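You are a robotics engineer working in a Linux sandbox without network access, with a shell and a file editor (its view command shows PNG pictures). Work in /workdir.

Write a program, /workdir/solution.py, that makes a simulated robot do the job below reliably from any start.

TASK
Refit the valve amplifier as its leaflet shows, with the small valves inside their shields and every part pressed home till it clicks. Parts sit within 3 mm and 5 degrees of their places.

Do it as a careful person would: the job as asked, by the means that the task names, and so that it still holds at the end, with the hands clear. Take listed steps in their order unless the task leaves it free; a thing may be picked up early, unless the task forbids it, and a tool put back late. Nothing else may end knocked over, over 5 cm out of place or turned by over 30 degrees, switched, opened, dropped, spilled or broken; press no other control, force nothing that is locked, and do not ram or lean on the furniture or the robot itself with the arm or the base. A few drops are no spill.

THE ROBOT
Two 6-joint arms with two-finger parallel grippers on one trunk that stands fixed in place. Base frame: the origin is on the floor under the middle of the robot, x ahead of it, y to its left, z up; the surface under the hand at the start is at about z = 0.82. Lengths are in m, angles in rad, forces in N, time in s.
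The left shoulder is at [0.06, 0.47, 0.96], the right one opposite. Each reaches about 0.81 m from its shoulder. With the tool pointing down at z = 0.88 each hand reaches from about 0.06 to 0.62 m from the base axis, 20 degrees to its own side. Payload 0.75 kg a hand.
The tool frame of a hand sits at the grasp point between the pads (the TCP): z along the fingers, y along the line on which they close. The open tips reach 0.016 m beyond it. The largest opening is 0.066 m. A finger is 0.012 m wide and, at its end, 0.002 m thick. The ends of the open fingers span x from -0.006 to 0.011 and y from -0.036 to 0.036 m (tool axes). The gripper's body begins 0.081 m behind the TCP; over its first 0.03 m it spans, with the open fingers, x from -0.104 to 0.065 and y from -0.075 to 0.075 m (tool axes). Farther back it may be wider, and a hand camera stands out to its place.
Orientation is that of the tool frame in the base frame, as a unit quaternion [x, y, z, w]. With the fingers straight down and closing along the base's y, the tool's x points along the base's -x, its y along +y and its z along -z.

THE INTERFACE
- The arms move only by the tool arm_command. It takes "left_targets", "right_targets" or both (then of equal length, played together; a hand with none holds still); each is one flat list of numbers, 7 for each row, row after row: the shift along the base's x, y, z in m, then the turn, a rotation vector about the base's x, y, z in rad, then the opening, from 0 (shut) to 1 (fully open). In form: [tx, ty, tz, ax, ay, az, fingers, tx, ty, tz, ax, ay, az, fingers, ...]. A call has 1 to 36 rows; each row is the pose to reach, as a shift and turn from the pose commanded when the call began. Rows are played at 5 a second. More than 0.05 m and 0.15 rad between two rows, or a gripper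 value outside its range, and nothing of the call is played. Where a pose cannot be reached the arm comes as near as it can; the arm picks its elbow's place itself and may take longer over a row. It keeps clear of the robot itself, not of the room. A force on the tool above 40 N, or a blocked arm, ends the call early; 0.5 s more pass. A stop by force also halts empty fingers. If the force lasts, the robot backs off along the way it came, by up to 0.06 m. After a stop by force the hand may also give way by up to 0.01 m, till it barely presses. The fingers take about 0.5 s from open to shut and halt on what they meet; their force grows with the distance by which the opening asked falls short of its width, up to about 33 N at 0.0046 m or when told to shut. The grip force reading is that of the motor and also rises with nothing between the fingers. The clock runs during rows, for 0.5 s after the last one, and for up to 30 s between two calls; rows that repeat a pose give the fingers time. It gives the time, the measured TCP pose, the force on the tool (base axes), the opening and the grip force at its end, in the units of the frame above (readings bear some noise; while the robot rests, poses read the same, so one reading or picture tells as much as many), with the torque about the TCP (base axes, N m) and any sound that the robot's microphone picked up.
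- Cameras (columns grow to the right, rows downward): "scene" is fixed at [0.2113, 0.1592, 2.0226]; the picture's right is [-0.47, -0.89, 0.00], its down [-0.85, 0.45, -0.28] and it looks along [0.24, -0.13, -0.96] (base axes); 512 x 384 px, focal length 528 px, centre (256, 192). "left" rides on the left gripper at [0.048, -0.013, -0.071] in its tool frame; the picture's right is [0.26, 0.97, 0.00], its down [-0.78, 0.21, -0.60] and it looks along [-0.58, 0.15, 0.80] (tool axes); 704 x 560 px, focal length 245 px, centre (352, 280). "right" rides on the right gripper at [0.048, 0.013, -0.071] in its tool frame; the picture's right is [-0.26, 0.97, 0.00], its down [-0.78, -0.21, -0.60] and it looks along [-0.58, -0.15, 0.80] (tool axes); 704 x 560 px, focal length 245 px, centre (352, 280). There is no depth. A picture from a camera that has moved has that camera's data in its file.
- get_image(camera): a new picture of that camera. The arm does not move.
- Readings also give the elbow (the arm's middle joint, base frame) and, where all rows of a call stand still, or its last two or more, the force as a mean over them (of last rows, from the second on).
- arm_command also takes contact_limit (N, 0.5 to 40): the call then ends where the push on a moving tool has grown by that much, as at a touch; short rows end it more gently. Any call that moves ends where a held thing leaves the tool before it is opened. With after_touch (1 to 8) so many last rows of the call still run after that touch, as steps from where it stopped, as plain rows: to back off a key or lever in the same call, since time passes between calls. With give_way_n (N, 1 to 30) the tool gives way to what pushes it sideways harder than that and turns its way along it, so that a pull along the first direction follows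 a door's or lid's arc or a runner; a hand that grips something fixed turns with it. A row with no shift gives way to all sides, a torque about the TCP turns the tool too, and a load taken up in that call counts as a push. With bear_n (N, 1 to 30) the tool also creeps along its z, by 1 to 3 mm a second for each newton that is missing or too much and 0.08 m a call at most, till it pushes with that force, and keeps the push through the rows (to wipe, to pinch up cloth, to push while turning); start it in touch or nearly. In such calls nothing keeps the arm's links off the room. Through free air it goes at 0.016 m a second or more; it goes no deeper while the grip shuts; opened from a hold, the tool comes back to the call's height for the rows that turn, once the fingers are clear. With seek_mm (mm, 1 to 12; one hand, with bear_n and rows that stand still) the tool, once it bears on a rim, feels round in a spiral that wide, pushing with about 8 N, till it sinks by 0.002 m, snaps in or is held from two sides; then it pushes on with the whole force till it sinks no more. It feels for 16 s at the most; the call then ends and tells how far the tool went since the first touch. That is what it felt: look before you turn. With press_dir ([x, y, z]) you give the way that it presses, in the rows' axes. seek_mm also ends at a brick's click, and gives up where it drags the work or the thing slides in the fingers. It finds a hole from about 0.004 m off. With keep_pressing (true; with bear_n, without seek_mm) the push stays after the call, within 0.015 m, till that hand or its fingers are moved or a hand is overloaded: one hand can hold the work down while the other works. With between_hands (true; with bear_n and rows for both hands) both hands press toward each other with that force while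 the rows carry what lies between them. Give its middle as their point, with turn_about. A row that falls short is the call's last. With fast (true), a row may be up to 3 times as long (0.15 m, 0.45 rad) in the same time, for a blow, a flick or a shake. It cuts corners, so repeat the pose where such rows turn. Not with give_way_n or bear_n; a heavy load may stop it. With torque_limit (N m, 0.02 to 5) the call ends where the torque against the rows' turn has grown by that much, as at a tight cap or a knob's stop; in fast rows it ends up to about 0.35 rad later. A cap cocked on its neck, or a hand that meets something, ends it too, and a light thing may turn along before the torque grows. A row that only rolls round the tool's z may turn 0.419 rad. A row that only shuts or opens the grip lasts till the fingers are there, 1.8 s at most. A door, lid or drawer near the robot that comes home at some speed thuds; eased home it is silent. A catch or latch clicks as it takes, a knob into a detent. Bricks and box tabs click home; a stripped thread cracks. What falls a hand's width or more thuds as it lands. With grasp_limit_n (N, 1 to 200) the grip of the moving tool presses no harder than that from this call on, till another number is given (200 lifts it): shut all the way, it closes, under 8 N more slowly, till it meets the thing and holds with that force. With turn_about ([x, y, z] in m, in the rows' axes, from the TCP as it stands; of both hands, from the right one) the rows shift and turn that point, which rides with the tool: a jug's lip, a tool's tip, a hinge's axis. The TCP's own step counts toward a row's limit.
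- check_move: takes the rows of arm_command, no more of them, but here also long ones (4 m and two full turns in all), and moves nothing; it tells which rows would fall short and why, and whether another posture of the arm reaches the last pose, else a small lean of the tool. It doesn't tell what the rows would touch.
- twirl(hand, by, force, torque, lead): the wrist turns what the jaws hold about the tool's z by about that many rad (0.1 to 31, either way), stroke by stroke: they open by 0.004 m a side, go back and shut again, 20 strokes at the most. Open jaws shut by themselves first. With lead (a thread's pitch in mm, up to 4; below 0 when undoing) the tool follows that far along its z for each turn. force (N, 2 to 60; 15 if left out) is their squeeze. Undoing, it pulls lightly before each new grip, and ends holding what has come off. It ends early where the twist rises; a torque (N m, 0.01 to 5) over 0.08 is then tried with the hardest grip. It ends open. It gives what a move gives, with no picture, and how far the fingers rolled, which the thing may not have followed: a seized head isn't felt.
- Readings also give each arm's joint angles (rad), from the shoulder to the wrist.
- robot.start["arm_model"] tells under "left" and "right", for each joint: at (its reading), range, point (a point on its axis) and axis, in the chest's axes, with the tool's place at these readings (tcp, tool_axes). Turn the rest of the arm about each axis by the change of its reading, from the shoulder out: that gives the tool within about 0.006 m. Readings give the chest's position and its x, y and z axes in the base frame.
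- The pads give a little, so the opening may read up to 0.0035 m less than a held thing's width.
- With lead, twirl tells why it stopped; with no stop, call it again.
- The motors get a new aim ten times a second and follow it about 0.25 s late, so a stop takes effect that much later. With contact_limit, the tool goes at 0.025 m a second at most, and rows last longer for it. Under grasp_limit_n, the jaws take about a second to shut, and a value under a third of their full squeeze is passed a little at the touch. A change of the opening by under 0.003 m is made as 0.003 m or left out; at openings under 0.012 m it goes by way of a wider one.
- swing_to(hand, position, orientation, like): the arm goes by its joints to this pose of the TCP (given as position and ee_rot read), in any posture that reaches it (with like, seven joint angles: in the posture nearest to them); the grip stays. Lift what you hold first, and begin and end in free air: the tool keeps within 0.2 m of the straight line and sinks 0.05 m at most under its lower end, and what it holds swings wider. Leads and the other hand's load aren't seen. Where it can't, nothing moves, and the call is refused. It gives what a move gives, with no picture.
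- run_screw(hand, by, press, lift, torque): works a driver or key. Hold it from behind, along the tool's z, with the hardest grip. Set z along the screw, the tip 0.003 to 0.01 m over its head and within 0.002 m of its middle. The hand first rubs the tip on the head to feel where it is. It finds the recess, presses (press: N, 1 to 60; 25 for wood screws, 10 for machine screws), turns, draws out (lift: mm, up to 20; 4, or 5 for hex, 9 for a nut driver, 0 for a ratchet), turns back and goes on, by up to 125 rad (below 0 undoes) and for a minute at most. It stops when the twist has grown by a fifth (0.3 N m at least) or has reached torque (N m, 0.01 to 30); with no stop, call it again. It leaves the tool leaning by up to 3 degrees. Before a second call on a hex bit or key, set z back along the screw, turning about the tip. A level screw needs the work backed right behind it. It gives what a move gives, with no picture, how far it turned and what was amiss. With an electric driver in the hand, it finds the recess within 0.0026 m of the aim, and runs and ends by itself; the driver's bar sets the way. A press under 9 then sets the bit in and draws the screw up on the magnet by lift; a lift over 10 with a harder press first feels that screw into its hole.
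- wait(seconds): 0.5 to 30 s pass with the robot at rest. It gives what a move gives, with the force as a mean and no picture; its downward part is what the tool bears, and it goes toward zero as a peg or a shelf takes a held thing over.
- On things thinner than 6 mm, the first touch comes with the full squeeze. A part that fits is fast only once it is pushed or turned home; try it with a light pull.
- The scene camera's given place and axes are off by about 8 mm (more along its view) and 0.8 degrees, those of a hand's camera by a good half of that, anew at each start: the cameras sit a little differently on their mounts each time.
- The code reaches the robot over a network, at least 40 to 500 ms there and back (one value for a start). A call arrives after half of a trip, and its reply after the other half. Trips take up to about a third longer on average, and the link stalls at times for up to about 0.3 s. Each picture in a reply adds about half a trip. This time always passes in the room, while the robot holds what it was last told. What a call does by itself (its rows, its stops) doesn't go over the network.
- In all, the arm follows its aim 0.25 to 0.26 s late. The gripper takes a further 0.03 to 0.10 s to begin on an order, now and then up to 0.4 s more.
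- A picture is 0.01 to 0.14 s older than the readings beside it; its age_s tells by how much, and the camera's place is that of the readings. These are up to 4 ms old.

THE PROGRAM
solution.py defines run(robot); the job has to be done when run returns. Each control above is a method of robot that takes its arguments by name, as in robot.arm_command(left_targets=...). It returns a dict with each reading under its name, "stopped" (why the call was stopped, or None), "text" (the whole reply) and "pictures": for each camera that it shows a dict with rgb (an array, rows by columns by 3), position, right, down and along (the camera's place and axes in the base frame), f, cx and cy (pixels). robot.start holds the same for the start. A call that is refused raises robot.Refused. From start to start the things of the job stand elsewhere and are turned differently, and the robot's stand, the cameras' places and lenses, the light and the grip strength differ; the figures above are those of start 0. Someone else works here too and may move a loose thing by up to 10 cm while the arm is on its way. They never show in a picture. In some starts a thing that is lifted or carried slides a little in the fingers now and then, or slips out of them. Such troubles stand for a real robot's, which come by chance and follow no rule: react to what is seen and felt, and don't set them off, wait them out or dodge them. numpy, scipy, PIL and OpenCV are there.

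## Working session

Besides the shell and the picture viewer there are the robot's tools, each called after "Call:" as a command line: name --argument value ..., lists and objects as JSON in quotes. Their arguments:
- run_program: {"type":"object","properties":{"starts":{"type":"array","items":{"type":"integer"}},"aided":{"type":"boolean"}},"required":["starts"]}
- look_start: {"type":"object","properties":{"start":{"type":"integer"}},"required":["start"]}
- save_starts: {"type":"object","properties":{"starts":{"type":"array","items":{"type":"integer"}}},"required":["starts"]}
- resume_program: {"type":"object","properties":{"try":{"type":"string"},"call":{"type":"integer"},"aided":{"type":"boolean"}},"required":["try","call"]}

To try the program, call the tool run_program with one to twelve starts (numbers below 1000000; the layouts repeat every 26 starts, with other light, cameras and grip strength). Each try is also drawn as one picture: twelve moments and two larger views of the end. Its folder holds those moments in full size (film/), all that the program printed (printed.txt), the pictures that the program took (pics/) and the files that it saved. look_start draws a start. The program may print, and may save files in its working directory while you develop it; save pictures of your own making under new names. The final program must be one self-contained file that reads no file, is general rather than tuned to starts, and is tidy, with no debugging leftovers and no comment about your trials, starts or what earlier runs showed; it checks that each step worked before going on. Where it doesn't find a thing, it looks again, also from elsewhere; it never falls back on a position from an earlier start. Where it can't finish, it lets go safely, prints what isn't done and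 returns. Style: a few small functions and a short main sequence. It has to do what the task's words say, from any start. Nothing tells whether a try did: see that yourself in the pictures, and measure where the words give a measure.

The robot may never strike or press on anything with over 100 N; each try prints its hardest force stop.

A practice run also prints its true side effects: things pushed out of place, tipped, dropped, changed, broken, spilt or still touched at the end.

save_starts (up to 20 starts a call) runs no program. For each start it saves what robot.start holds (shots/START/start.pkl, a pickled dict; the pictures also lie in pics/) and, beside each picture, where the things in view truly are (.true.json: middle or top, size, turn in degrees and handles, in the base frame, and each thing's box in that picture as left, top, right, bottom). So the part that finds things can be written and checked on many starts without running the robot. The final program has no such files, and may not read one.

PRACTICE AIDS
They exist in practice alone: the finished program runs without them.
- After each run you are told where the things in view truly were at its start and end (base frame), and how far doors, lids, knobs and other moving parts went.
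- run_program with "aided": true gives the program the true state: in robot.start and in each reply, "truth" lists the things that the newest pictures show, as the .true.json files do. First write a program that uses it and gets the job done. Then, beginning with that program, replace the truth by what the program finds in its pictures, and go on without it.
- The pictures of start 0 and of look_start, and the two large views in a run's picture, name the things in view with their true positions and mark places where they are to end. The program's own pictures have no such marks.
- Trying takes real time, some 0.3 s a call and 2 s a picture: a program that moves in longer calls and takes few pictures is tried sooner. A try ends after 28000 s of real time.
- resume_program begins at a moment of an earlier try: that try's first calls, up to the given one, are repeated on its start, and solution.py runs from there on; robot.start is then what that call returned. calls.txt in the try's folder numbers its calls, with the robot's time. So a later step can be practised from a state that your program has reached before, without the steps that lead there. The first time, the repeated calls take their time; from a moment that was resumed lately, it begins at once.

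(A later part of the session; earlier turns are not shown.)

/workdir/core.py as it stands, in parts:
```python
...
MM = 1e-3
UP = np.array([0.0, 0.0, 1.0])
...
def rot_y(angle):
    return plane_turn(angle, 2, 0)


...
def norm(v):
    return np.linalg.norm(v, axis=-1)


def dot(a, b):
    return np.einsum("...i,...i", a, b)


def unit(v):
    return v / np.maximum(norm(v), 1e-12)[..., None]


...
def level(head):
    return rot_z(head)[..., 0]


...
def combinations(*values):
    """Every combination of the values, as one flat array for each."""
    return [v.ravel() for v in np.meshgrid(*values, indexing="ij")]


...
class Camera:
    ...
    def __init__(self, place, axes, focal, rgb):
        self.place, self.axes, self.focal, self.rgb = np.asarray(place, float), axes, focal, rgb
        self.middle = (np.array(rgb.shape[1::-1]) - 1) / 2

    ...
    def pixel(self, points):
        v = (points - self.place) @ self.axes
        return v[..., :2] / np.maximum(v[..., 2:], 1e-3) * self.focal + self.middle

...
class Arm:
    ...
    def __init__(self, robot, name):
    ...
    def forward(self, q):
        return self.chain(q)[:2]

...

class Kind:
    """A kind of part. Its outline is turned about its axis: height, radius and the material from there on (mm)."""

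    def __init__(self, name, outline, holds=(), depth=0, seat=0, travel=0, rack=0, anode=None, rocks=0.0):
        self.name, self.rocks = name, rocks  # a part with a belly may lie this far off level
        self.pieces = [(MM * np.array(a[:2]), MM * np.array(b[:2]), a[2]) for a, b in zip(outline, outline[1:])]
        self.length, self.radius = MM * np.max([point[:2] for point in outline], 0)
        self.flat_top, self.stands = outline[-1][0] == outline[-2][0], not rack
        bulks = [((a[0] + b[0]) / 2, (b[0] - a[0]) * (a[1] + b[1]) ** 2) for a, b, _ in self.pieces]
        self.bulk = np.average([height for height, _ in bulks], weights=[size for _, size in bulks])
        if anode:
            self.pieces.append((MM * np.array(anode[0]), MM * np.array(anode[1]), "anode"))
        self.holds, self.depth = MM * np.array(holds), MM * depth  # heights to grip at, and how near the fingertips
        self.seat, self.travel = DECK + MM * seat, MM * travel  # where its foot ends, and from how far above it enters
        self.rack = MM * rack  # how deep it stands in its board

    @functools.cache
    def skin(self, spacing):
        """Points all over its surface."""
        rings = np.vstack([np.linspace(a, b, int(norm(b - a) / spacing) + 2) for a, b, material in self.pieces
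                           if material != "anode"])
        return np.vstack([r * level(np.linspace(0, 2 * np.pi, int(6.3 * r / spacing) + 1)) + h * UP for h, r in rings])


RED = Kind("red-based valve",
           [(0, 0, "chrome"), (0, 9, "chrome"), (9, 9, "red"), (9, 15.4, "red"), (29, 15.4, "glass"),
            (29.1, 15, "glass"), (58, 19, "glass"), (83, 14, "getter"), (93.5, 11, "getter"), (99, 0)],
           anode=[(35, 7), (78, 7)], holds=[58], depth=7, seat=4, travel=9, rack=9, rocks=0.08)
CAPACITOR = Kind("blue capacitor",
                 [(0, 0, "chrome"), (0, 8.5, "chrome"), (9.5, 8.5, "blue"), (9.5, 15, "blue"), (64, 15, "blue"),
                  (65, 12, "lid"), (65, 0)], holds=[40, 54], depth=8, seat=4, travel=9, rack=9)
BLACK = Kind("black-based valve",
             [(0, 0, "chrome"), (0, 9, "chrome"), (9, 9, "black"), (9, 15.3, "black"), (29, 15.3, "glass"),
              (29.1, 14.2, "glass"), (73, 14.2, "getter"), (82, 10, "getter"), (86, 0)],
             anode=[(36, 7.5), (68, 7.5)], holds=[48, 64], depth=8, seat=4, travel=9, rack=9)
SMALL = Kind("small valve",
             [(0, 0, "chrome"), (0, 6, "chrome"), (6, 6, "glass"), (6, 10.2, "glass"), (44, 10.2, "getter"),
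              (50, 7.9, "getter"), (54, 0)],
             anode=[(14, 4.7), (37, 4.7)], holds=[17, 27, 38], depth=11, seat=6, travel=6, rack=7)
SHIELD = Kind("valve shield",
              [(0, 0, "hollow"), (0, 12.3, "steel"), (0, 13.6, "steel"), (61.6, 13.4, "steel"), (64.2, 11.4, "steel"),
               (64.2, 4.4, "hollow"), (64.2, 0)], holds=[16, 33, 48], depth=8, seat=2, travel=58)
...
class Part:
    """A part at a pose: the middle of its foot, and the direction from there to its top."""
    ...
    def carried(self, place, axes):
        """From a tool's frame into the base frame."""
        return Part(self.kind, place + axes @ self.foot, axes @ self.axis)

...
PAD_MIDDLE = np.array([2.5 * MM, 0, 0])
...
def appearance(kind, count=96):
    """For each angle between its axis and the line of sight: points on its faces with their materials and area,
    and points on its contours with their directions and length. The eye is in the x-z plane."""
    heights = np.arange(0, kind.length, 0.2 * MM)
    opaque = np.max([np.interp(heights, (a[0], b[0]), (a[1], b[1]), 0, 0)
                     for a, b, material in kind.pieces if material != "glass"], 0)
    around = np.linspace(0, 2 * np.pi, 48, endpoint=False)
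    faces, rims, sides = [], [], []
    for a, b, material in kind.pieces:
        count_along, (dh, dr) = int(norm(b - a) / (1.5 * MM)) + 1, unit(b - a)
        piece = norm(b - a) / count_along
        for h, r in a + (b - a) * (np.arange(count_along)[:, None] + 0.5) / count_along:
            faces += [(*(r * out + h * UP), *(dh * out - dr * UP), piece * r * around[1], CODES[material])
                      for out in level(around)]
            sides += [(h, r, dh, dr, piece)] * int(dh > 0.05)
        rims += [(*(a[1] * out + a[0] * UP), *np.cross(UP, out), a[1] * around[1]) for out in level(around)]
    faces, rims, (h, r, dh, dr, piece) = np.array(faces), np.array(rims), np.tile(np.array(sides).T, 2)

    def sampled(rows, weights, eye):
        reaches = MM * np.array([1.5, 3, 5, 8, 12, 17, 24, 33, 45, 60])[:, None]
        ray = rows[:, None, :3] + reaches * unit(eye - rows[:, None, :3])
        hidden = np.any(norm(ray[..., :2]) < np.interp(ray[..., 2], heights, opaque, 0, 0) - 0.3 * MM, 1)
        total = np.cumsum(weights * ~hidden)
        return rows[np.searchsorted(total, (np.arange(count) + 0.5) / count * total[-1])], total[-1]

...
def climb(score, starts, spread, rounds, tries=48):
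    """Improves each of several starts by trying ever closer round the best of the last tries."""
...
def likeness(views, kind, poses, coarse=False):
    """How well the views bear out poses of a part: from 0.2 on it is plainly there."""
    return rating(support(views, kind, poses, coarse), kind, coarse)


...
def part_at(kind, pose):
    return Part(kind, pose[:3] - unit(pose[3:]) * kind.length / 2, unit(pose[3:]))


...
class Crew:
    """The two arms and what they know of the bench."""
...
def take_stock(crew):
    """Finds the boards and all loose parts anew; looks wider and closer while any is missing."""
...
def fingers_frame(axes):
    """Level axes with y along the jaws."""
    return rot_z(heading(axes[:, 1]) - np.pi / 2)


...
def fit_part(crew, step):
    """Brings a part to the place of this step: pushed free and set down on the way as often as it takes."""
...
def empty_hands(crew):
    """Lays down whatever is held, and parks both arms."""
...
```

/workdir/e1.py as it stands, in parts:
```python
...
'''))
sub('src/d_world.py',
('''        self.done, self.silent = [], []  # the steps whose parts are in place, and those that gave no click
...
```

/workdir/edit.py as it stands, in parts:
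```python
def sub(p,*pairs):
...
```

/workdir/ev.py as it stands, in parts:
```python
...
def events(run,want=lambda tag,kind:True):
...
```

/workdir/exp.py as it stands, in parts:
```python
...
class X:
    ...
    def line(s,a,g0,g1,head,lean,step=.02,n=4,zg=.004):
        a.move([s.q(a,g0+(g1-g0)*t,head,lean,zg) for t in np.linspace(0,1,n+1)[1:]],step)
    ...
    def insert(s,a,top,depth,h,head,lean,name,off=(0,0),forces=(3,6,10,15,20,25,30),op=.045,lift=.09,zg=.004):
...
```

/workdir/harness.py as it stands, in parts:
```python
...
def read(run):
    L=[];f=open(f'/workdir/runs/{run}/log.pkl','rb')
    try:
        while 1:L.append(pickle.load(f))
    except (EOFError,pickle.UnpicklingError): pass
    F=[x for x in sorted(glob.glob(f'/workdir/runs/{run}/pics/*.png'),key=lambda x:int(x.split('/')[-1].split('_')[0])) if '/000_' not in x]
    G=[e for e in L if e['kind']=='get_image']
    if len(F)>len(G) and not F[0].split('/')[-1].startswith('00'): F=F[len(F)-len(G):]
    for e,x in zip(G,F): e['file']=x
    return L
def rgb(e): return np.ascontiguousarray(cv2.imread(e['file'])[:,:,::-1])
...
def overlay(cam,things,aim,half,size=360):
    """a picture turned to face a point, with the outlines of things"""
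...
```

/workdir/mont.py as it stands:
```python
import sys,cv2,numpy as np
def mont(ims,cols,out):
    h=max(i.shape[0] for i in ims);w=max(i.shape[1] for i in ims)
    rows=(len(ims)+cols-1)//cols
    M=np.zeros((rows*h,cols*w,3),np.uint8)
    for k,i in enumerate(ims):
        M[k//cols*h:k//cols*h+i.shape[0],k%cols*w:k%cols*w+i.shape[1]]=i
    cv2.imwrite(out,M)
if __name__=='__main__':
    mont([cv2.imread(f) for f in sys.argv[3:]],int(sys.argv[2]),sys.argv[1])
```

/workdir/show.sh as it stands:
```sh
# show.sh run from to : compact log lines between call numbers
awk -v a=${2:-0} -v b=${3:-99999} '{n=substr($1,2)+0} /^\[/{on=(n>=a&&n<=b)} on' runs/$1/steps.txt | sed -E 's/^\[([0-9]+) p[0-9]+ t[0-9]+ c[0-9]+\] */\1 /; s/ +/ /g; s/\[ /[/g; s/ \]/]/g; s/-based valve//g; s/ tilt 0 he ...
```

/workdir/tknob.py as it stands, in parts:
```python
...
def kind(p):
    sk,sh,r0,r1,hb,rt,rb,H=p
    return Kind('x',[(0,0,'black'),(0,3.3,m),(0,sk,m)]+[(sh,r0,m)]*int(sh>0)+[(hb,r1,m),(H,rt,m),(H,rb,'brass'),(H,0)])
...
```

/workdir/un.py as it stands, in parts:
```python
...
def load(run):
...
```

```bash
cd /workdir && cat > t137.py <<'EOF'
from un import *
from mont import mont
arms,ch,P=load('033_start137')
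ns=[n for n in sorted(P) if 255<n<312];ims=[]
for n in ns:
    a,c,q=P[n];print(n,a.name,q,a.forward(q)[0]*1000)
for n in [n for n in ns if n<302][-8:]:
    im=cv2.resize(P[n][1].rgb[::-1,::-1,::-1],(352,280));cv2.putText(im,f"{n} {P[n][0].name}",(5,20),0,.6,(0,255,255),2);ims.append(im)
mont(ims,4,'v/m.jpg')
EOF
python t137.py;  sed -n 280,308p runs/033_start137/calls.txt | awk '{printf "%s:%s%s ",$1,$2,($4=="get_image"?"P":($4=="swing_to"?"S":""))}'
cat > solution.py <<'EOF'
import sys; sys.path.insert(0,'/workdir')
import dev, core
def main(R,S):
    c=core.Crew(R);core.empty_hands(c);core.take_stock(c);core.fit_part(c,0)
def run(robot): dev.run(robot,main)
EOF
```

```text
16 [578.92  -2.67   8.34] 0.15547185605400293 [(array([-17.85,   1.97,  -0.68,  29.92,  33.26, -32.93]), array([ 1.62, -5.92,  0.85,  2.37, -1.7 , -5.87])), (array([  2.73,  -1.51,   2.78,  11.56,  -8.76, 109.52]), array([ 3.08,  4.59,  1.39,  2.98,  2.55, -6.5 ]))]
262 left [0.25 0.52 1.22 0.12 1.51 0.3 ] [516.   330.44 945.4 ]
264 left [0.22 0.7  0.88 0.09 1.57 1.23] [579.85 335.9  948.59]
266 left [ 0.04  0.48  1.48  0.44  0.94 -0.93] [579.3  379.78 903.32]
269 left [ 0.29  0.23  1.9   0.01  0.63 -0.07] [493.94 338.94 891.11]
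275 left [ 0.63  0.79  0.84 -0.    1.13 -0.06] [569.1   99.18 925.47]
277 right [ 0.65  0.66  0.99  0.45  0.74 -0.15] [ 556.47  -20.83 1001.19]
295 left [ 0.45  0.62  0.98 -0.04  1.5  -0.23] [542.34 245.64 962.79]
297 left [ 0.16  0.72  1.05  0.62  1.32 -1.31] [590.53 272.27 920.96]
299 left [ 0.63  0.39  1.52 -0.65  1.12  2.1 ] [517.14 270.87 950.58]
308 left [ 0.89  0.62  0.99 -0.34  1.02  0.46] [492.84  20.73 991.31]
310 left [ 0.83  0.64  0.9  -0.36  0.92  1.07] [ 542.32   25.65 1032.32]
280:594.0 281:594.9 282:595.9 283:596.9 284:597.9 285:598.8 286:600.4 287:601.8 288:602.8 289:603.8 290:604.7 291:605.9 292:606.9 293:613.2 294:616.8 295:616.9P 296:619.6 297:619.7P 298:626.6 299:626.7P 300:629.6 301:634.5 302:635.3S 303:636.5 304:641.2 305:642.0S 306:643.1 307:647.7 308:647.8P 
```

View /workdir/v/m.jpg

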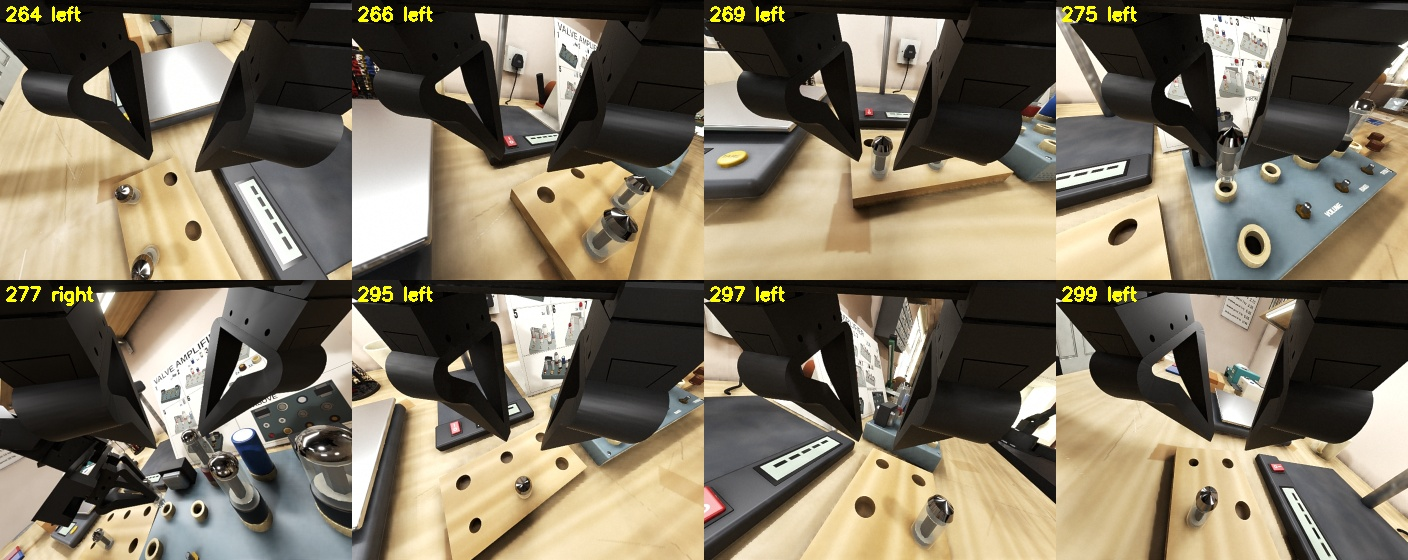

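Call:
run_program --starts '[133]' --aided true

```text
start 133: the program ran to its end; ended at 507 s after 252 calls; force stops 0; side effects: none; picture: runs/036_start133/film.png
truly, at the start (base frame, m): red-based valve middle [0.559, 0.248, 0.878], turned -89.0 degrees; blue capacitor middle [0.56, 0.176, 0.861], turned -89.0 degrees; black-based valve middle [0.562, 0.104, 0.872], turned -89.0 degrees; black-based valve middle [0.504, 0.103, 0.872], turned -89.0 degrees; small valve middle [0.501, 0.247, 0.858], turned -89.0 degrees; small valve middle [0.502, 0.175, 0.858], turned -89.0 degrees; valve shield middle [0.624, -0.311, 0.87], turned -102.0 degrees; valve shield middle [0.609, -0.382, 0.87], turned -102.0 degrees; red pilot jewel middle [0.52, -0.486, 0.829], turned 28.0 degrees; cream knob middle [0.592, -0.43, 0.847], turned -12.0 degrees; brown knob middle [0.552, -0.369, 0.847], turned -102.0 degrees; brown knob middle [0.552, -0.292, 0.847], turned 69.0 degrees; postal scale tare button middle [0.525, 0.38, 0.849], slid to -0.0 (shut 0.0, open 0.003); knob board middle [0.58, -0.375, 0.829], turned -102.0 degrees; amplifier chassis middle [0.58, -0.105, 0.864], turned -90.0 degrees; postal scale middle [0.65, 0.46, 0.843], turned -90.0 degrees
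truly, at the end (base frame, m): red-based valve middle [0.63, -0.079, 0.914], turned 21.0 degrees; blue capacitor middle [0.56, 0.176, 0.861], turned -89.0 degrees; black-based valve middle [0.562, 0.104, 0.872], turned -89.0 degrees; black-based valve middle [0.504, 0.103, 0.872], turned -89.0 degrees; small valve middle [0.501, 0.247, 0.858], turned -89.0 degrees; small valve middle [0.502, 0.175, 0.858], turned -89.0 degrees; valve shield middle [0.624, -0.311, 0.87], turned -102.0 degrees; valve shield middle [0.609, -0.382, 0.87], turned -102.0 degrees; red pilot jewel middle [0.52, -0.486, 0.829], turned 28.0 degrees; cream knob middle [0.592, -0.43, 0.847], turned -12.0 degrees; brown knob middle [0.552, -0.369, 0.847], turned -102.0 degrees; brown knob middle [0.552, -0.292, 0.847], turned 69.0 degrees; postal scale tare button middle [0.525, 0.38, 0.849], slid to -0.0 (shut 0.0, open 0.003); knob board middle [0.58, -0.375, 0.829], turned -102.0 degrees; postal scale middle [0.65, 0.46, 0.843], turned -90.0 degrees
truly, parts that move: postal scale tare button slides from 0 (shut) to 3 (open) mm: -0 at the start, -0 to -0 on the way, -0 at the end; barcode scanner power switch turns from -10 (shut) to 10 (open) degrees: -10 at the start, -10 to -10 on the way, -10 at the end; postal scale power switch turns from -10 (shut) to 10 (open) degrees: -10 at the start, -10 to -10 on the way, -10 at the end; impulse sealer timer dial turns from 0 (shut) to 120 (open) degrees: 0 at the start, 0 to 0 on the way, 0 at the end; impulse sealer arm turns from -48 (shut) to 0 (open) degrees: -48 at the start, -48 to -48 on the way, -48 at the end
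calls 252 pics 61 cpu 79 real 622 MB 402
```

```bash
cd /workdir && cp core.py solution.py; r=$(ls runs | tail -1); echo $r; bash show.sh $r 0 999 220
```

```text
036_start133
39 calibrate (array([0.58, -0.1 , 0.]), np.True_)
39 chassis [0.58 -0.1 0.]
43 take_stock
76 boards {'left': array([-50.5, 280.2, 1.]), 'right': array([-0.4, -269.2, -12.])}
76 cap [-21.1 280.8 41.5]; black [-76.9 207.6 52.]; red [-22.6 352.3 58.5]; shield [28.1 -276.3 50.1]; black [-19.4 209. 52.]; brown knob [-28.1 -263.7 27.]; brown knob [-28.7 -187. 27.]; shield [43.8 -206.1 50.1]; cream
76 STEP 1 red
83 look red [-22.6 352.6 58.5] 0.30 3 way inf err [-1.1 -0.3 0.5] tt 0
83 plan 8.8 left hf [-34.8 0. 51.4] ang 40.0 to red [-190. -66.5 19.] tilt 90 head 135
92 picked w 36.0 hf [-34.7 0. 51.] ang 40.0 settle 2x [0.1 -0.2 -0.3] 0.4d last [-1.1 -0.6 0.]
99 held [1.3 0.2 -0.7] turn 0.0 s 0.24 tilt 90.1 err [-0.5 1.4 -2.] tt 91 
103 set down
113 look red [-192.2 -64.5 18.5] tilt 98 head 135 0.38 5 way 1.13 1.91 err [-0.3 0.8 0.5] tt 98
113 plan 4.6 right hf [52.7 0. 36.] ang -60.0 to red [45.3 25.4 93.5]
120 picked w 36.0 hf [52.2 -0. 35.3] ang -60.0 settle 1x [0.5 -0.7 -0.1] 0.3d last [-0. -0.9 -3.5]
127 held [-0.7 0.2 -0.8] [-0.8 0.1 -0.6] [1.1 0.5 -1.1] turn 0.0 s 0.11 tilt 0.3 err [2.2 1.3 -3.3] tt 2 ch [1.4 -0.7 0.2] 0.25 
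134 bear 14 sunk [-1.3 2.9 2.8 2.8 3.1] [-1.4, -1.0, 15.0] settle 1x [-0. -0.1 -0.1] 0.1d
135 no entry [0. 0. 0.]
142 held [-0.6 -0.3 -0.8] [-0.4 0.4 -0.7] [-0.9 0.1 0.2] turn 1.8 s 0.14 tilt 1.7 err [-2.1 3.6 -2.4] tt 1 ch [0.8 -0.6 0.2] 0.19 
149 bear 14 sunk [0.5 2.8 2.8 3.1 3.4] [-2.7, -0.4, 16.7] settle 1x [0.5 0.2 0.] 0.5d
150 no entry [0. 0. 0.]
157 held [-0.6 0.3 -0.7] [-0.3 -0.1 -0.1] [0.2 -0. -0.4] turn 0.2 s 0.13 tilt 0.3 err [1.1 1.2 -2.9] tt 3 ch [1. -0.6 0.2] 0.26 
166 bear 14 sunk [0.4 3.3 3.3 3.3 3.4] [-1.8, -1.6, 16.1] settle 3x [-0.1 0.2 0.6] 0.2d
167 no entry [-2.2 0. 0.]
174 held [-0.7 0.2 -0.9] [-0.6 0.2 -0.4] [1. -0.5 -0.2] turn 0.1 s 0.12 tilt 0.6 err [2.1 1.6 -3.5] tt 3 ch [1.6 -0.9 0.3] 0.26 
181 bear 14 sunk [-1.6 3.4 4. 4. 4.2] [-0.2, -1.0, 15.6] settle 1x [0.3 -0.1 -0.6] 0.1d
182 no entry [2.2 -0. 0.]
189 held [-0.6 0. -0.7] [-0.6 -0.5 0.2] [-2.1 -0.6 0.3] turn 1.5 s 0.15 tilt 1.7 err [1.2 0.5 -4.] tt 3 ch [1.4 -0.6 0.2] 0.20 
198 bear 14 sunk [0.7 3.5 3.5 3.6 3.7] [-1.7, -1.1, 17.0] settle 3x [-0.5 -0. -0.6] 0.3d
199 no entry [0. 2.2 0.]
206 held [-0.5 -0.3 -0.7] [-0.4 -0.2 -0.2] [-0. 2.5 0.1] turn 1.8 s 0.16 tilt 1.9 err [-1. 4.6 -2.9] tt 2 ch [0.6 0.3 0.1] 0.21 
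213 bear 14 sunk [1.9 3. 3.1 3.1 3.2] [2.4, 0.2, 15.7] settle 1x [-0.1 -0. -0.6] 0.5d
214 no entry [2.07 -0.75 0.]
221 held [-0.6 -0.2 -0.7] [-0.4 -0.2 -0.1] [-0.4 -0.3 -0.3] turn 0.2 s 0.15 tilt 0.7 err [-0.2 3.7 -3.8] tt 4 ch [0.9 0.5 0.1] 0.23 
231 bear 14 sunk [2. 3.2 3.2 3.5 3.6] [-3.3, -2.6, 16.8] settle 4x [-0.1 0.4 1.2] 0.3d
232 no entry [-2.2 -3.81 0.]
239 held [-0.6 0.2 -0.7] [-0.7 -0.2 -0.1] [-0.5 -0.6 0.1] turn 0.4 s 0.14 tilt 0.4 err [2. 2. -3.9] tt 3 ch [0.9 -0.3 0.1] 0.25 
247 bear 14 sunk [-0.8 4. 5. 6.1 8.2] [-1.0, -1.8, 13.2] settle 2x [-0.4 0.2 -0.] 0.5d
249 bear 31 sunk [8.2 8.8 12.3] [-1.6, -0.3, 18.8] heard: snap 
```

```bash
cd /workdir && sed -n 1,30p src/g_find.py; sed -n 68,116p src/g_find.py; cat > tr2.py <<'EOF'
from ev import *
from mont import mont
E=[e for e in events('036_start133',lambda t,k:k is RED and t=='held') if e['n']>110];ims=[]
for e in E[:3]:
    p=e['part']
    for v in e['raw']: ims+=[overlay(v,[p],p.middle,.065,440)]
mont(ims[0::2]+ims[1::2],3,'v/m.jpg')
EOF
python tr2.py; tail -12 harness.py
```

```text
# ---------------------------------------------------------------- finding the boards and the parts

def in_batches(score, poses):
    return np.concatenate([score(batch) for batch in np.array_split(poses, len(poses) // 1500 + 1)])


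def climb(score, starts, spread, rounds, tries=48):
    """Improves each of several starts by trying ever closer round the best of the last tries."""
    rng, middles = np.random.default_rng(0), np.array(starts, float)
    spreads = np.broadcast_to(spread, middles.shape)
    for _ in range(rounds):
        trials = middles[:, None] + spreads[:, None] * rng.normal(size=(len(middles), tries, middles.shape[1]))
        scores = in_batches(score, trials.reshape(-1, middles.shape[1])).reshape(-1, tries)
        best = np.take_along_axis(trials, np.argsort(-scores)[:, :tries // 6, None], 1)
        spreads = 0.35 * spreads + 0.65 * np.sqrt(np.mean((best - middles[:, None]) ** 2, 1))
        middles = best.mean(1)
    return middles


def best_apart(poses, scores, count, scale):
    """The best poses, leaving out those near a better one."""
    chosen, scores = [], scores.copy()
    while len(chosen) < count and np.isfinite(scores.max()):
        chosen.append(poses[np.argmax(scores)])
        scores[norm((poses - chosen[-1]) / scale) < 1] = -np.inf
    return np.array(chosen)


def support(views, kind, poses, coarse):
    """The evidence for poses (middle and axis) of a part, summed over the views."""
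    sums = np.zeros((4, len(poses)))
    for view in views:
        inside = np.all(abs(view.pixel(poses[:, :3]) - view.middle) < view.middle + 30, 1)
        inside &= norm(poses[:, :3] - view.place) < 0.5
        if inside.any():
            sums[:, inside] += evidence(view, kind, poses[inside, :3], unit(poses[inside, 3:]), coarse)
    return sums


def rating(sums, kind, coarse):
    """Evidence as a share of the most that it could be, with a view's worth of doubt."""
    colour, edge, area, length = sums
    area_once, length_once = (np.mean(values) for values in appearance(kind)[3:])
    share = 0.6 if coarse else 0.35
    return share * colour / (area + area_once) + (1 - share) * 1.8 * edge / (length + length_once)


def likeness(views, kind, poses, coarse=False):
    """How well the views bear out poses of a part: from 0.2 on it is plainly there."""
    return rating(support(views, kind, poses, coarse), kind, coarse)


def fit(views, kind, poses, spreads):
    """The best of these poses after improving each, and its likeness; colours count only along with edges."""
    rough, fine = (functools.partial(likeness, views, kind, coarse=coarse) for coarse in (True, False))
    poses = climb(fine, climb(rough, poses, spreads, 3), 0.5 * np.asarray(spreads), 5)
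    sums = support(views, kind, poses, False)
    scores = np.minimum(rating(sums, kind, False), 2.2 * rating(sums * [[0], [1], [1], [1]], kind, False))
    return poses[np.argmax(scores)], scores.max()


def part_at(kind, pose):
    return Part(kind, pose[:3] - unit(pose[3:]) * kind.length / 2, unit(pose[3:]))


def leeway(kind, poses, shift, turn):
    """How far to vary poses of a part at rest: a standing one only slides, a lying one also turns."""
    lying = [0, 0, 0.015 * kind.rocks, turn, turn, min(turn, kind.rocks)]
    return [shift, shift, 0, 0, 0, 0] + (abs(poses[:, 5:]) < 0.5) * lying


def refit(views, part, turn):
    """A part at rest, moved a little to suit the views."""
    poses = part.pose[None]
    return part_at(part.kind, fit(views, part.kind, poses, leeway(part.kind, poses, 0.002, turn))[0])


    return V
def overlay(cam,things,aim,half,size=360):
    """a picture turned to face a point, with the outlines of things"""
    import core
    z=core.unit(aim-cam.place);x=core.unit(np.cross(z,(0,0,1)));y=np.cross(z,x);d=core.norm(aim-cam.place)
    im=(255*(aim_view(cam,aim,half,size)/255.)**.7).astype(np.uint8);v=core.Camera(cam.place,np.array([x,y,z]).T,d/half*(size-1)/2,im)
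    for k,t in enumerate(things):
        pts=core.appearance(t.kind)[0];s=cam.place-t.middle
        w=int(round(np.arccos(np.clip(core.unit(s)@t.axis,-1,1))/np.pi*45));a=core.unit(np.cross(t.axis,s))
        for u in v.pixel(t.foot+pts[w][96:192]@np.array([np.cross(a,t.axis),a,t.axis])):
            if abs(u).max()<2000: cv2.circle(im,(int(u[0]*16),int(u[1]*16)),12,(0,255,0) if k==0 else (255,0,255),-1,cv2.LINE_AA,4)
    return im
```

View /workdir/v/m.jpg

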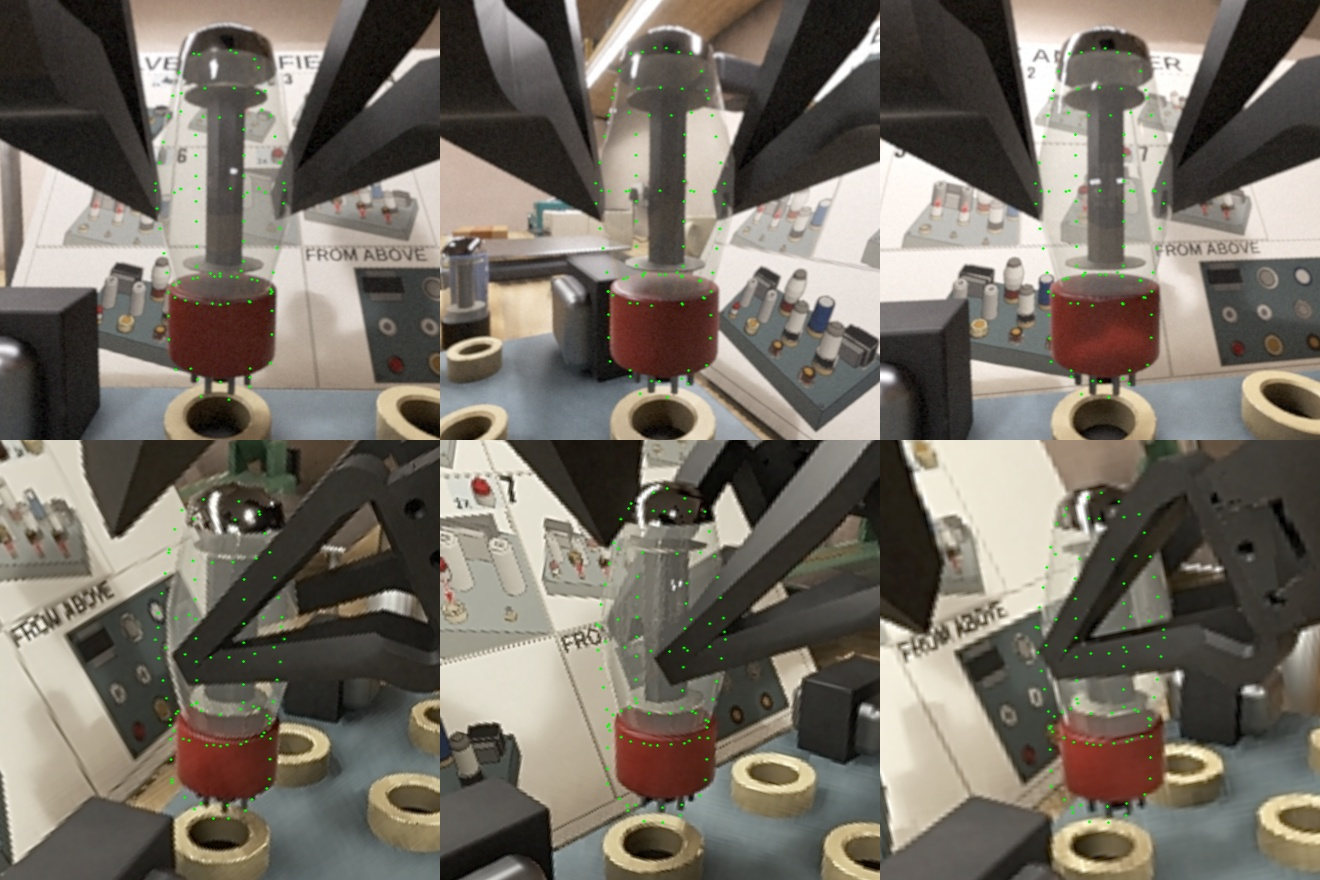

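```bash
cd /workdir && nproc; free -g | head -2; cat > tr3.py <<'EOF'
from ev import *
import sys
runs=[d.split('/')[1] for k in ('025','026','027','030','036') for d in sorted(glob.glob(f'runs/{k}_*'))]
out=[]
for run in runs:
    for e in events(run,lambda t,k:k is RED and t=='held'):
        for v in e['views']: pass
        out.append(dict(run=run,n=e['n'],held=(e['held'].foot,e['held'].axis),pose=e['pose'],views=e['views'],true=e['true']))
pickle.dump(out,open('v/redheld.pkl','wb'));print(len(out))
EOF
python tr3.py; cat > tr4.py <<'EOF'
from ev import *
E=pickle.load(open('v/redheld.pkl','rb'))
def thorough(e,K):
    held=Part(K,*e['held']);place,axes=e['pose'];pads=PAD_MIDDLE+K.depth*UP
    def slipped(s):
        t=rot_y(s[:,3]);return pads+t@(held.middle-pads)+s[:,:3],dot(t,(held.axis+s[:,4:]*[0,1,0])[:,None])
    def score(s):
        m,a=slipped(s);return likeness(e['views'],K,np.c_[place+m@axes.T,a@axes.T])-0.01*norm(s[:,[1,4]]/[.0015,.02])**2
    x,z,t=combinations([-.004,0,.004],[-.004,0,.004],[-.06,0,.06]);s=np.c_[x,0*x,z,t,0*x]
    s=climb(score,s,np.array([.0015,.0005,.0015,.03,.008]),8);b=s[[np.argmax(score(s))]]
    p=part_at(K,np.hstack(slipped(b))[0]).carried(place,axes);return p,score(b)[0],score(0*b)[0]
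def tilt(p): return np.degrees(np.arccos(p.axis[2]))
if __name__=='__main__':
  for e in E:
    p0=Part(RED,*e['held']).carried(*e['pose']);p,s,s0=thorough(e,RED);F=fingers_frame(e['pose'][1])
    if p0.axis[2]>.9: print(e['run'][:3],e['run'][9:],e['n'],'old',np.round((p0.middle-e['true']['mid'])@F*1000,1),f'{s0:.2f}','new',np.round((p.middle-e['true']['mid'])@F*1000,1),np.round((p.axis@F)[:2]*57,1),f'{s:.2f} tt',e['true']['tilt'])
EOF
python tr4.py
```

```text
2
               total        used        free      shared  buff/cache   available
Mem:               3           0           3           0           0           3Traceback (most recent call last):
  File "/workdir/tr3.py", line 6, in <module>
    for e in events(run,lambda t,k:k is RED and t=='held'):
             ~~~~~~^^^^^^^^^^^^^^^^^^^^^^^^^^^^^^^^^^^^^^^
  File "/workdir/ev.py", line 33, in events
    V=[view_of(x,cal,b) for x in pics[-e.get('count',2):]];a=V[0].arm;place,axes=e['pose']
       ~~~~~~~^^^^^^^^^
  File "/workdir/ev.py", line 10, in view_of
    h=e['args']['camera'];cam=Camera.of(dict(e['r']['pic'],rgb=rgb(e)));r=Fake();r.start=e['r']['state'];a=Arm(r,h);a.offsets,a.mount=cal[h]
                                                               ~~~^^^
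  File "/workdir/harness.py", line 28, in rgb
    def rgb(e): return np.ascontiguousarray(cv2.imread(e['file'])[:,:,::-1])
                                                       ~^^^^^^^^
KeyError: 'file'
Traceback (most recent call last):
  File "/workdir/tr4.py", line 2, in <module>
    E=pickle.load(open('v/redheld.pkl','rb'))
                  ~~~~^^^^^^^^^^^^^^^^^^^^^^
FileNotFoundError: [Errno 2] No such file or directory: 'v/redheld.pkl'
```

```bash
cd /workdir && df -h . | tail -1; for d in runs/*; do n=$(ls $d/pics 2>/dev/null | grep -c png); [ -f $d/log.pkl ] && [ $n -gt 10 ] && echo -n "$(basename $d):$n "; done; echo; for d in runs/02[5-9]* runs/03*; do echo -n "$(basename $d | cut -c1-3,10-):$(ls $d/pics 2>/dev/null | grep -c png) "; done; ls -la v/*.pkl
```

```text
/dev/vda        252G  4.5G   77G   6% /
027_start109:210 027_start115:172 027_start116:132 027_start117:154 027_start118:157 027_start119:169 030_start130:165 032_start130:32 036_start133:64 
025101:0 025102:0 025105:0 025106:0 025107:0 025108:0 026109:0 026110:0 026111:0 026112:0 026113:0 026114:0 027109:210 027115:172 027116:132 027117:154 027118:157 027119:169 028120:136 028121:149 028122:166 028123:141 028124:140 028125:145 029126:153 029127:167 029128:171 029129:143 029130:68 029131:176 030130:165 031130:0 032130:32 033132:157 033133:198 033134:140 033135:250 033136:187 033137:189 035133:3 036133:64 -rw-r--r-- 1 agent agent 18949089 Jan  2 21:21 v/ba_005_start16_left.pkl
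-rw-r--r-- 1 agent agent 18949105 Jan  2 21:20 v/ba_005_start16_right.pkl
-rw-r--r-- 1 agent agent 18949089 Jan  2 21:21 v/ba_005_start21_left.pkl
-rw-r--r-- 1 agent agent 18949105 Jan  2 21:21 v/ba_005_start21_right.pkl
-rw-r--r-- 1 agent agent    42177 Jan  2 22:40 v/fits.pkl
-rw-r--r-- 1 agent agent    55300 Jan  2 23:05 v/found.pkl
-rw-r--r-- 1 agent agent 10467071 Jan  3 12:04 v/rank_a.pkl
-rw-r--r-- 1 agent agent 21984053 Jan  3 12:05 v/rank_b.pkl
-rw-r--r-- 1 agent agent     4539 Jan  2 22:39 v/recal.pkl
-rw-r--r-- 1 agent agent     5295 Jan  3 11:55 v/terms_a.pkl
-rw-r--r-- 1 agent agent    12280 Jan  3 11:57 v/terms_b.pkl
-rw-r--r-- 1 agent agent   304082 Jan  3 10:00 v/viewerr.pkl
```

```bash
cd /workdir && mkdir -p v/keep && for d in runs/027_* runs/030_* runs/036_*; do cp -r $d/pics v/keep/$(basename $d); done; sed -i "s#F=\[x for x in sorted(glob.glob(f'/workdir/runs/{run}/pics/\*.png'),#F=[x for x in sorted(glob.glob(f'/workdir/runs/{run}/pics/*.png') or glob.glob(f'/workdir/v/keep/{run}/*.png'),#" harness.py && grep -c keep harness.py; sed -i "s/'025','026',//" tr3.py && python tr3.py && python tr4.py
```

```text
1
18
027 109 145 old [-0.9 -0.3 -1.1] 0.10 new [-0.4 -0.  -0.9] [-0.3  0.6] 0.14 tt 0
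027 115 122 old [-1.2 -0.5 -1.2] 0.11 new [ 0.2 -0.4 -1.6] [1.  0.4] 0.15 tt 0
027 116 96 old [-1.5 -0.1 -0.6] 0.17 new [-2.3  0.2 -0.8] [-3.1 -0.9] 0.23 tt 0
027 117 130 old [-0.   0.2 -2.3] 0.09 new [ 0.9  0.1 -1.6] [1.1 0.2] 0.14 tt 1
027 118 129 old [ 1.2  1.6 -2.4] 0.13 new [ 1.9  1.8 -2.3] [-4.6  0.9] 0.17 tt 3
027 119 102 old [-2.3 -0.9 -0.6] 0.11 new [-2.1 -0.6  0.1] [ 0.4 -0.9] 0.15 tt 1
030 130 96 old [-1.4  0.1 -1.2] 0.08 new [-2.5 -0.3 -1.1] [-4.2 -0.7] 0.14 tt 0
036 133 127 old [ 2.4  0.9 -3.3] 0.08 new [ 3.   1.  -2.9] [-3.6  0.2] 0.13 tt 2
036 133 142 old [ 2.6  3.2 -2.4] 0.09 new [-0.8  2.9 -0.5] [-2.4  0.4] 0.17 tt 1
036 133 157 old [ 1.1  1.2 -2.9] 0.09 new [ 2.6  0.7 -2.6] [0.7 0.4] 0.14 tt 3
036 133 174 old [ 2.1  1.6 -3.5] 0.07 new [ 2.9  1.3 -2.7] [1.1 0.8] 0.13 tt 3
036 133 189 old [ 1.2  0.5 -4. ] 0.07 new [ 4.7  0.8 -4.1] [2.5 0.3] 0.16 tt 3
036 133 206 old [ 4.   2.5 -2.9] 0.10 new [-0.2  2.  -0.3] [-0.4 -0.2] 0.19 tt 2
036 133 221 old [ 3.1  2.  -3.8] 0.07 new [ 1.3  1.8 -2.7] [5.5 0.1] 0.17 tt 4
036 133 239 old [ 2.3  1.6 -3.9] 0.08 new [ 3.1  1.2 -3.1] [2.1 0.5] 0.15 tt 3
```

```bash
cd /workdir && cat > tr5.py <<'EOF'
from ev import *
from mont import mont
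import sys
def rect(v,p,k=7):
    side=unit(np.cross(p.axis,v.place-p.middle));h=np.arange(108,-8,-1/k)*MM;r=np.arange(-24,24,1/k)*MM
    pts=p.foot+h[:,None,None]*p.axis+r[None,:,None]*side;uv=v.pixel(pts).astype(np.float32)
    im=cv2.remap(v.rgb,uv[...,0],uv[...,1],cv2.INTER_CUBIC)[:,:,::-1];im=(255*(im/255.)**.7).astype(np.uint8).copy()
    for z in range(0,101,10): cv2.line(im,(0,(108-z)*k),(12,(108-z)*k),(0,255,255),1);cv2.putText(im,str(z),(13,(108-z)*k+4),0,.4,(0,255,255),1)
    for a,b,m in p.kind.pieces: cv2.line(im,*[(int((24+x[1]*1000)*k),int((108-x[0]*1000)*k)) for x in(a,b)],(0,255,0),1)
    return im
if __name__=='__main__':
    E=pickle.load(open('v/redheld.pkl','rb'));ims=[]
    for e in E:
        if e['true']['tilt']==0:
            p=part_at(RED,np.r_[e['true']['mid'],UP]);v=e['views'][0];print((v.place-p.foot)@fingers_frame(e['pose'][1])*1000);ims.append(rect(v,p))
    mont(ims[:4],4,'v/m.jpg')
EOF
python tr5.py
```

```text
[-81.19 -11.39  74.37]
[-88.35 -13.62  78.56]
[-87.23 -11.61  56.26]
[-82.46 -12.28  67.35]
```

View /workdir/v/m.jpg

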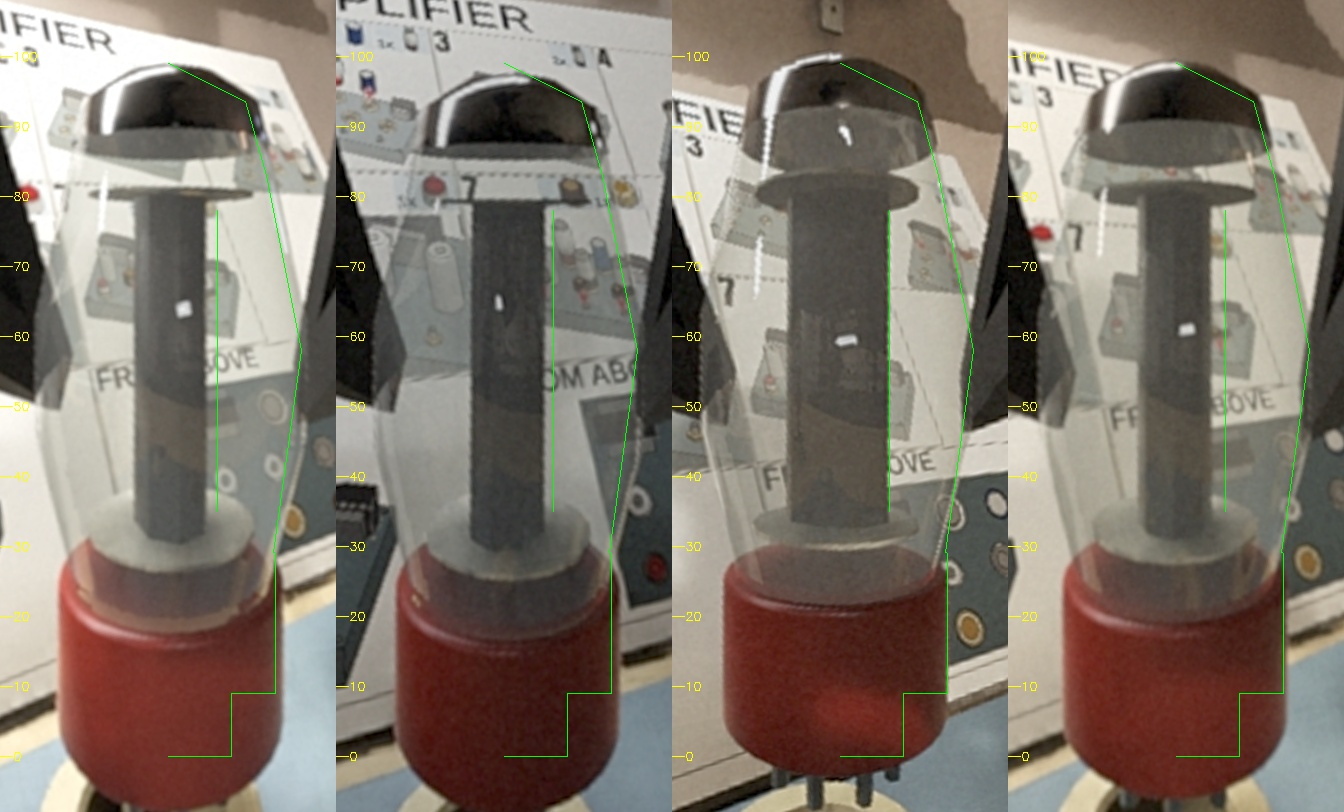

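```bash
cd /workdir && python - <<'EOF'
from edit import sub
sub('src/d_world.py',
(('    def __init__(self, name, outline, holds=()','        self.holds, self.depth'),
'''    def __init__(self, name, outline, holds=(), depth=0, seat=0, travel=0, rack=0, inside=(), rocks=0.0):
        self.name, self.rocks = name, rocks  # a part with a belly may lie this far off level
        self.shell = pieces_of(outline)
        self.pieces = self.shell + pieces_of(inside)  # with what shows through its glass
        self.length, self.radius = MM * np.max([point[:2] for point in outline], 0)
        self.flat_top, self.stands = outline[-1][0] == outline[-2][0], not rack
        bulks = [((a[0] + b[0]) / 2, (b[0] - a[0]) * (a[1] + b[1]) ** 2) for a, b, _ in self.shell]
        self.bulk = np.average([height for height, _ in bulks], weights=[size for _, size in bulks])
'''),
('class Kind:\n','''def pieces_of(outline):
    return [(MM * np.array(a[:2]), MM * np.array(b[:2]), a[2]) for a, b in zip(outline, outline[1:])]


class Kind:
'''),
('''for a, b, material in self.pieces
                           if material != "anode"])''','''for a, b, _ in self.shell])'''),
(('RED = Kind(','CAPACITOR = Kind'),
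'''RED = Kind("red-based valve",
           [(0, 0, "chrome"), (0, 9, "chrome"), (7.8, 9, "red"), (7.8, 15.5, "red"), (27, 15.5, "red"),
            (27.6, 13.7, "glass"), (47, 19, "glass"), (58, 18.3, "glass"), (86.7, 13.3, "getter"),
            (94.2, 11.5, "getter"), (97.5, 6, "getter"), (99, 0)],
           inside=[(33.2, 11.5, "glass"), (33.2, 5.8, "anode"), (80.6, 5.8, "glass"), (80.6, 11.5, "glass"), (80.6, 0)],
           holds=[58], depth=7, seat=4, travel=9, rack=9, rocks=0.08)
'''),
('anode=[(36, 7.5), (68, 7.5)]','inside=[(36, 7.5, "anode"), (68, 7.5)]'),
('anode=[(14, 4.7), (37, 4.7)]','inside=[(14, 4.7, "anode"), (37, 4.7)]'))
sub('src/f_sight.py',
('''    for a, b, material in kind.pieces:
        count_along''','''    for (a, b, material), (a_before, b_before, material_before) in zip(kind.pieces, kind.pieces[-1:] + kind.pieces):
        count_along'''),
('''        rims += [(*(a[1] * out + a[0] * UP), *np.cross(UP, out), a[1] * around[1]) for out in level(around)]
''','''        if material != material_before or unit(b - a) @ unit(b_before - a_before) < 0.92:
            rims += [(*(a[1] * out + a[0] * UP), *np.cross(UP, out), a[1] * around[1]) for out in level(around)]
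'''))
EOF
cp core.py v/core_old.py; python build.py; grep -n "\.pieces" src/*.py | cut -c1-120; cat > tr6.py <<'EOF'
from tr4 import *
import sys,functools
raw=core.appearance.__wrapped__
for count in (96,256):
    core.appearance=functools.cache(functools.partial(raw,count=count));R=[]
    for e in E:
        p0=Part(RED,*e['held']).carried(*e['pose'])
        if p0.axis[2]<.9: continue
        p,s,s0=thorough(e,RED);F=fingers_frame(e['pose'][1]);R.append([*((p.middle-e['true']['mid'])@F*1000),*(p.axis@F)[:2]*57,e['true']['tilt'],s])
    print(count);print(np.round(R,2))
EOF
python tr6.py
```

```text
src/d_world.py:15:        self.pieces = self.shell + pieces_of(inside)  # with what shows through its glass
src/f_sight.py:129:                     for a, b, material in kind.pieces if material != "glass"], 0)
src/f_sight.py:132:    for (a, b, material), (a_before, b_before, material_before) in zip(kind.pieces, kind.pieces[-1:] 
src/g_find.py:133:    marks = [(CODES[material], (a[0] + b[0]) / 2, norm(b - a)) for a, b, material in kind.pieces
96
[[-1.63 -0.57  0.41 -3.95 -0.09  0.    0.18]
 [-0.98 -0.11 -1.15 -2.92  0.19  0.    0.18]
 [-0.49  0.75 -0.28 -0.3  -0.17  0.    0.21]
 [ 0.18  0.89 -0.06 -1.26  1.04  1.    0.2 ]
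 [ 1.42  1.11  0.26 -1.54 -0.7   3.    0.23]
 [-0.92  0.13 -0.19  0.35 -0.22  1.    0.18]
 [ 0.18 -0.07 -0.49 -0.21 -0.37  0.    0.19]
 [ 0.13  0.54 -0.22 -2.71  0.04  2.    0.21]
 [ 0.26  2.33  1.06 -0.33 -0.27  1.    0.19]
 [-0.2   0.02  0.6   2.21  0.32  3.    0.2 ]
 [-0.11  0.73  0.33  2.55  0.5   3.    0.19]
 [ 0.18  0.46 -0.33  3.9   0.09  3.    0.22]
 [ 0.62  1.86  1.18  1.51 -0.46  2.    0.22]
 [-0.62  1.41  0.58  2.43 -0.04  4.    0.21]
 [ 0.48  0.52  0.03  4.3  -0.04  3.    0.2 ]]
256
[[ 0.05 -0.66 -0.07  0.03 -0.44  0.    0.18]
 [-0.04 -0.89 -1.26 -0.29 -0.55  0.    0.18]
 [-0.86  0.86  0.04 -0.32  0.28  0.    0.19]
 [ 0.18  0.71 -0.06 -1.32  0.87  1.    0.19]
 [ 1.61  1.05  0.39 -1.52 -0.54  3.    0.22]
 [-1.27 -0.06 -0.12 -1.57 -0.44  1.    0.16]
 [-0.3   0.04 -0.27 -0.82 -0.08  0.    0.17]
 [ 0.11  0.51 -0.22 -2.65  0.09  2.    0.19]
 [ 0.51  2.26  1.2   0.2  -0.4   1.    0.2 ]
 [ 0.04  0.05  0.7   3.33  0.09  3.    0.18]
 [ 0.02  0.79  0.46  3.01  0.56  3.    0.17]
 [ 0.03  0.52 -0.44  3.52  0.3   3.    0.21]
 [ 1.11  1.78  0.91  1.83 -0.63  2.    0.22]
 [ 0.08  1.28  0.33  3.19 -0.25  4.    0.2 ]
 [ 0.4   0.62  0.03  3.88  0.26  3.    0.19]]
```

```bash
cd /workdir && cat > tr7.py <<'EOF'
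from ev import *
runs=[d.split('/')[1] for k in ('027','030') for d in sorted(glob.glob(f'runs/{k}_*'))]
for K in (BLACK,SMALL,CAPACITOR,SHIELD):
    out=[]
    for run in runs:
        for e in events(run,lambda t,k:k is K and t=='held'):
            if e['part'].axis[2]>.9 and e['true']: out.append(dict(run=run,n=e['n'],held=(e['held'].foot,e['held'].axis),pose=e['pose'],views=e['views'],true=e['true']))
    pickle.dump(out,open(f'v/held_{K.name[:5]}.pkl','wb'));print(K.name,len(out))
EOF
python tr7.py; python - <<'EOF'
from tr5 import *
ims=[]
for K,n in ((BLACK,2),(SMALL,1),(CAPACITOR,1)):
    E=[e for e in pickle.load(open(f'v/held_{K.name[:5]}.pkl','rb')) if e['true']['tilt']==0]
    E.sort(key=lambda e:abs(unit(e['views'][0].place-e['true']['mid'])[2]))
    for e in E[:n]:
        p=part_at(K,np.r_[e['true']['mid'],UP]);v=e['views'][0];print((v.place-p.foot)@fingers_frame(e['pose'][1])*1000);ims.append(rect(v,p)[100:])
mont(ims,4,'v/m.jpg')
EOF
```

```text
black-based valve 15
small valve 14
blue capacitor 7
valve shield 18
[-84.59 -13.45  48.48]
[-85.69 -11.47  51.94]
[-91.61  -8.08  14.17]
[-97.25  11.91  49.1 ]
```

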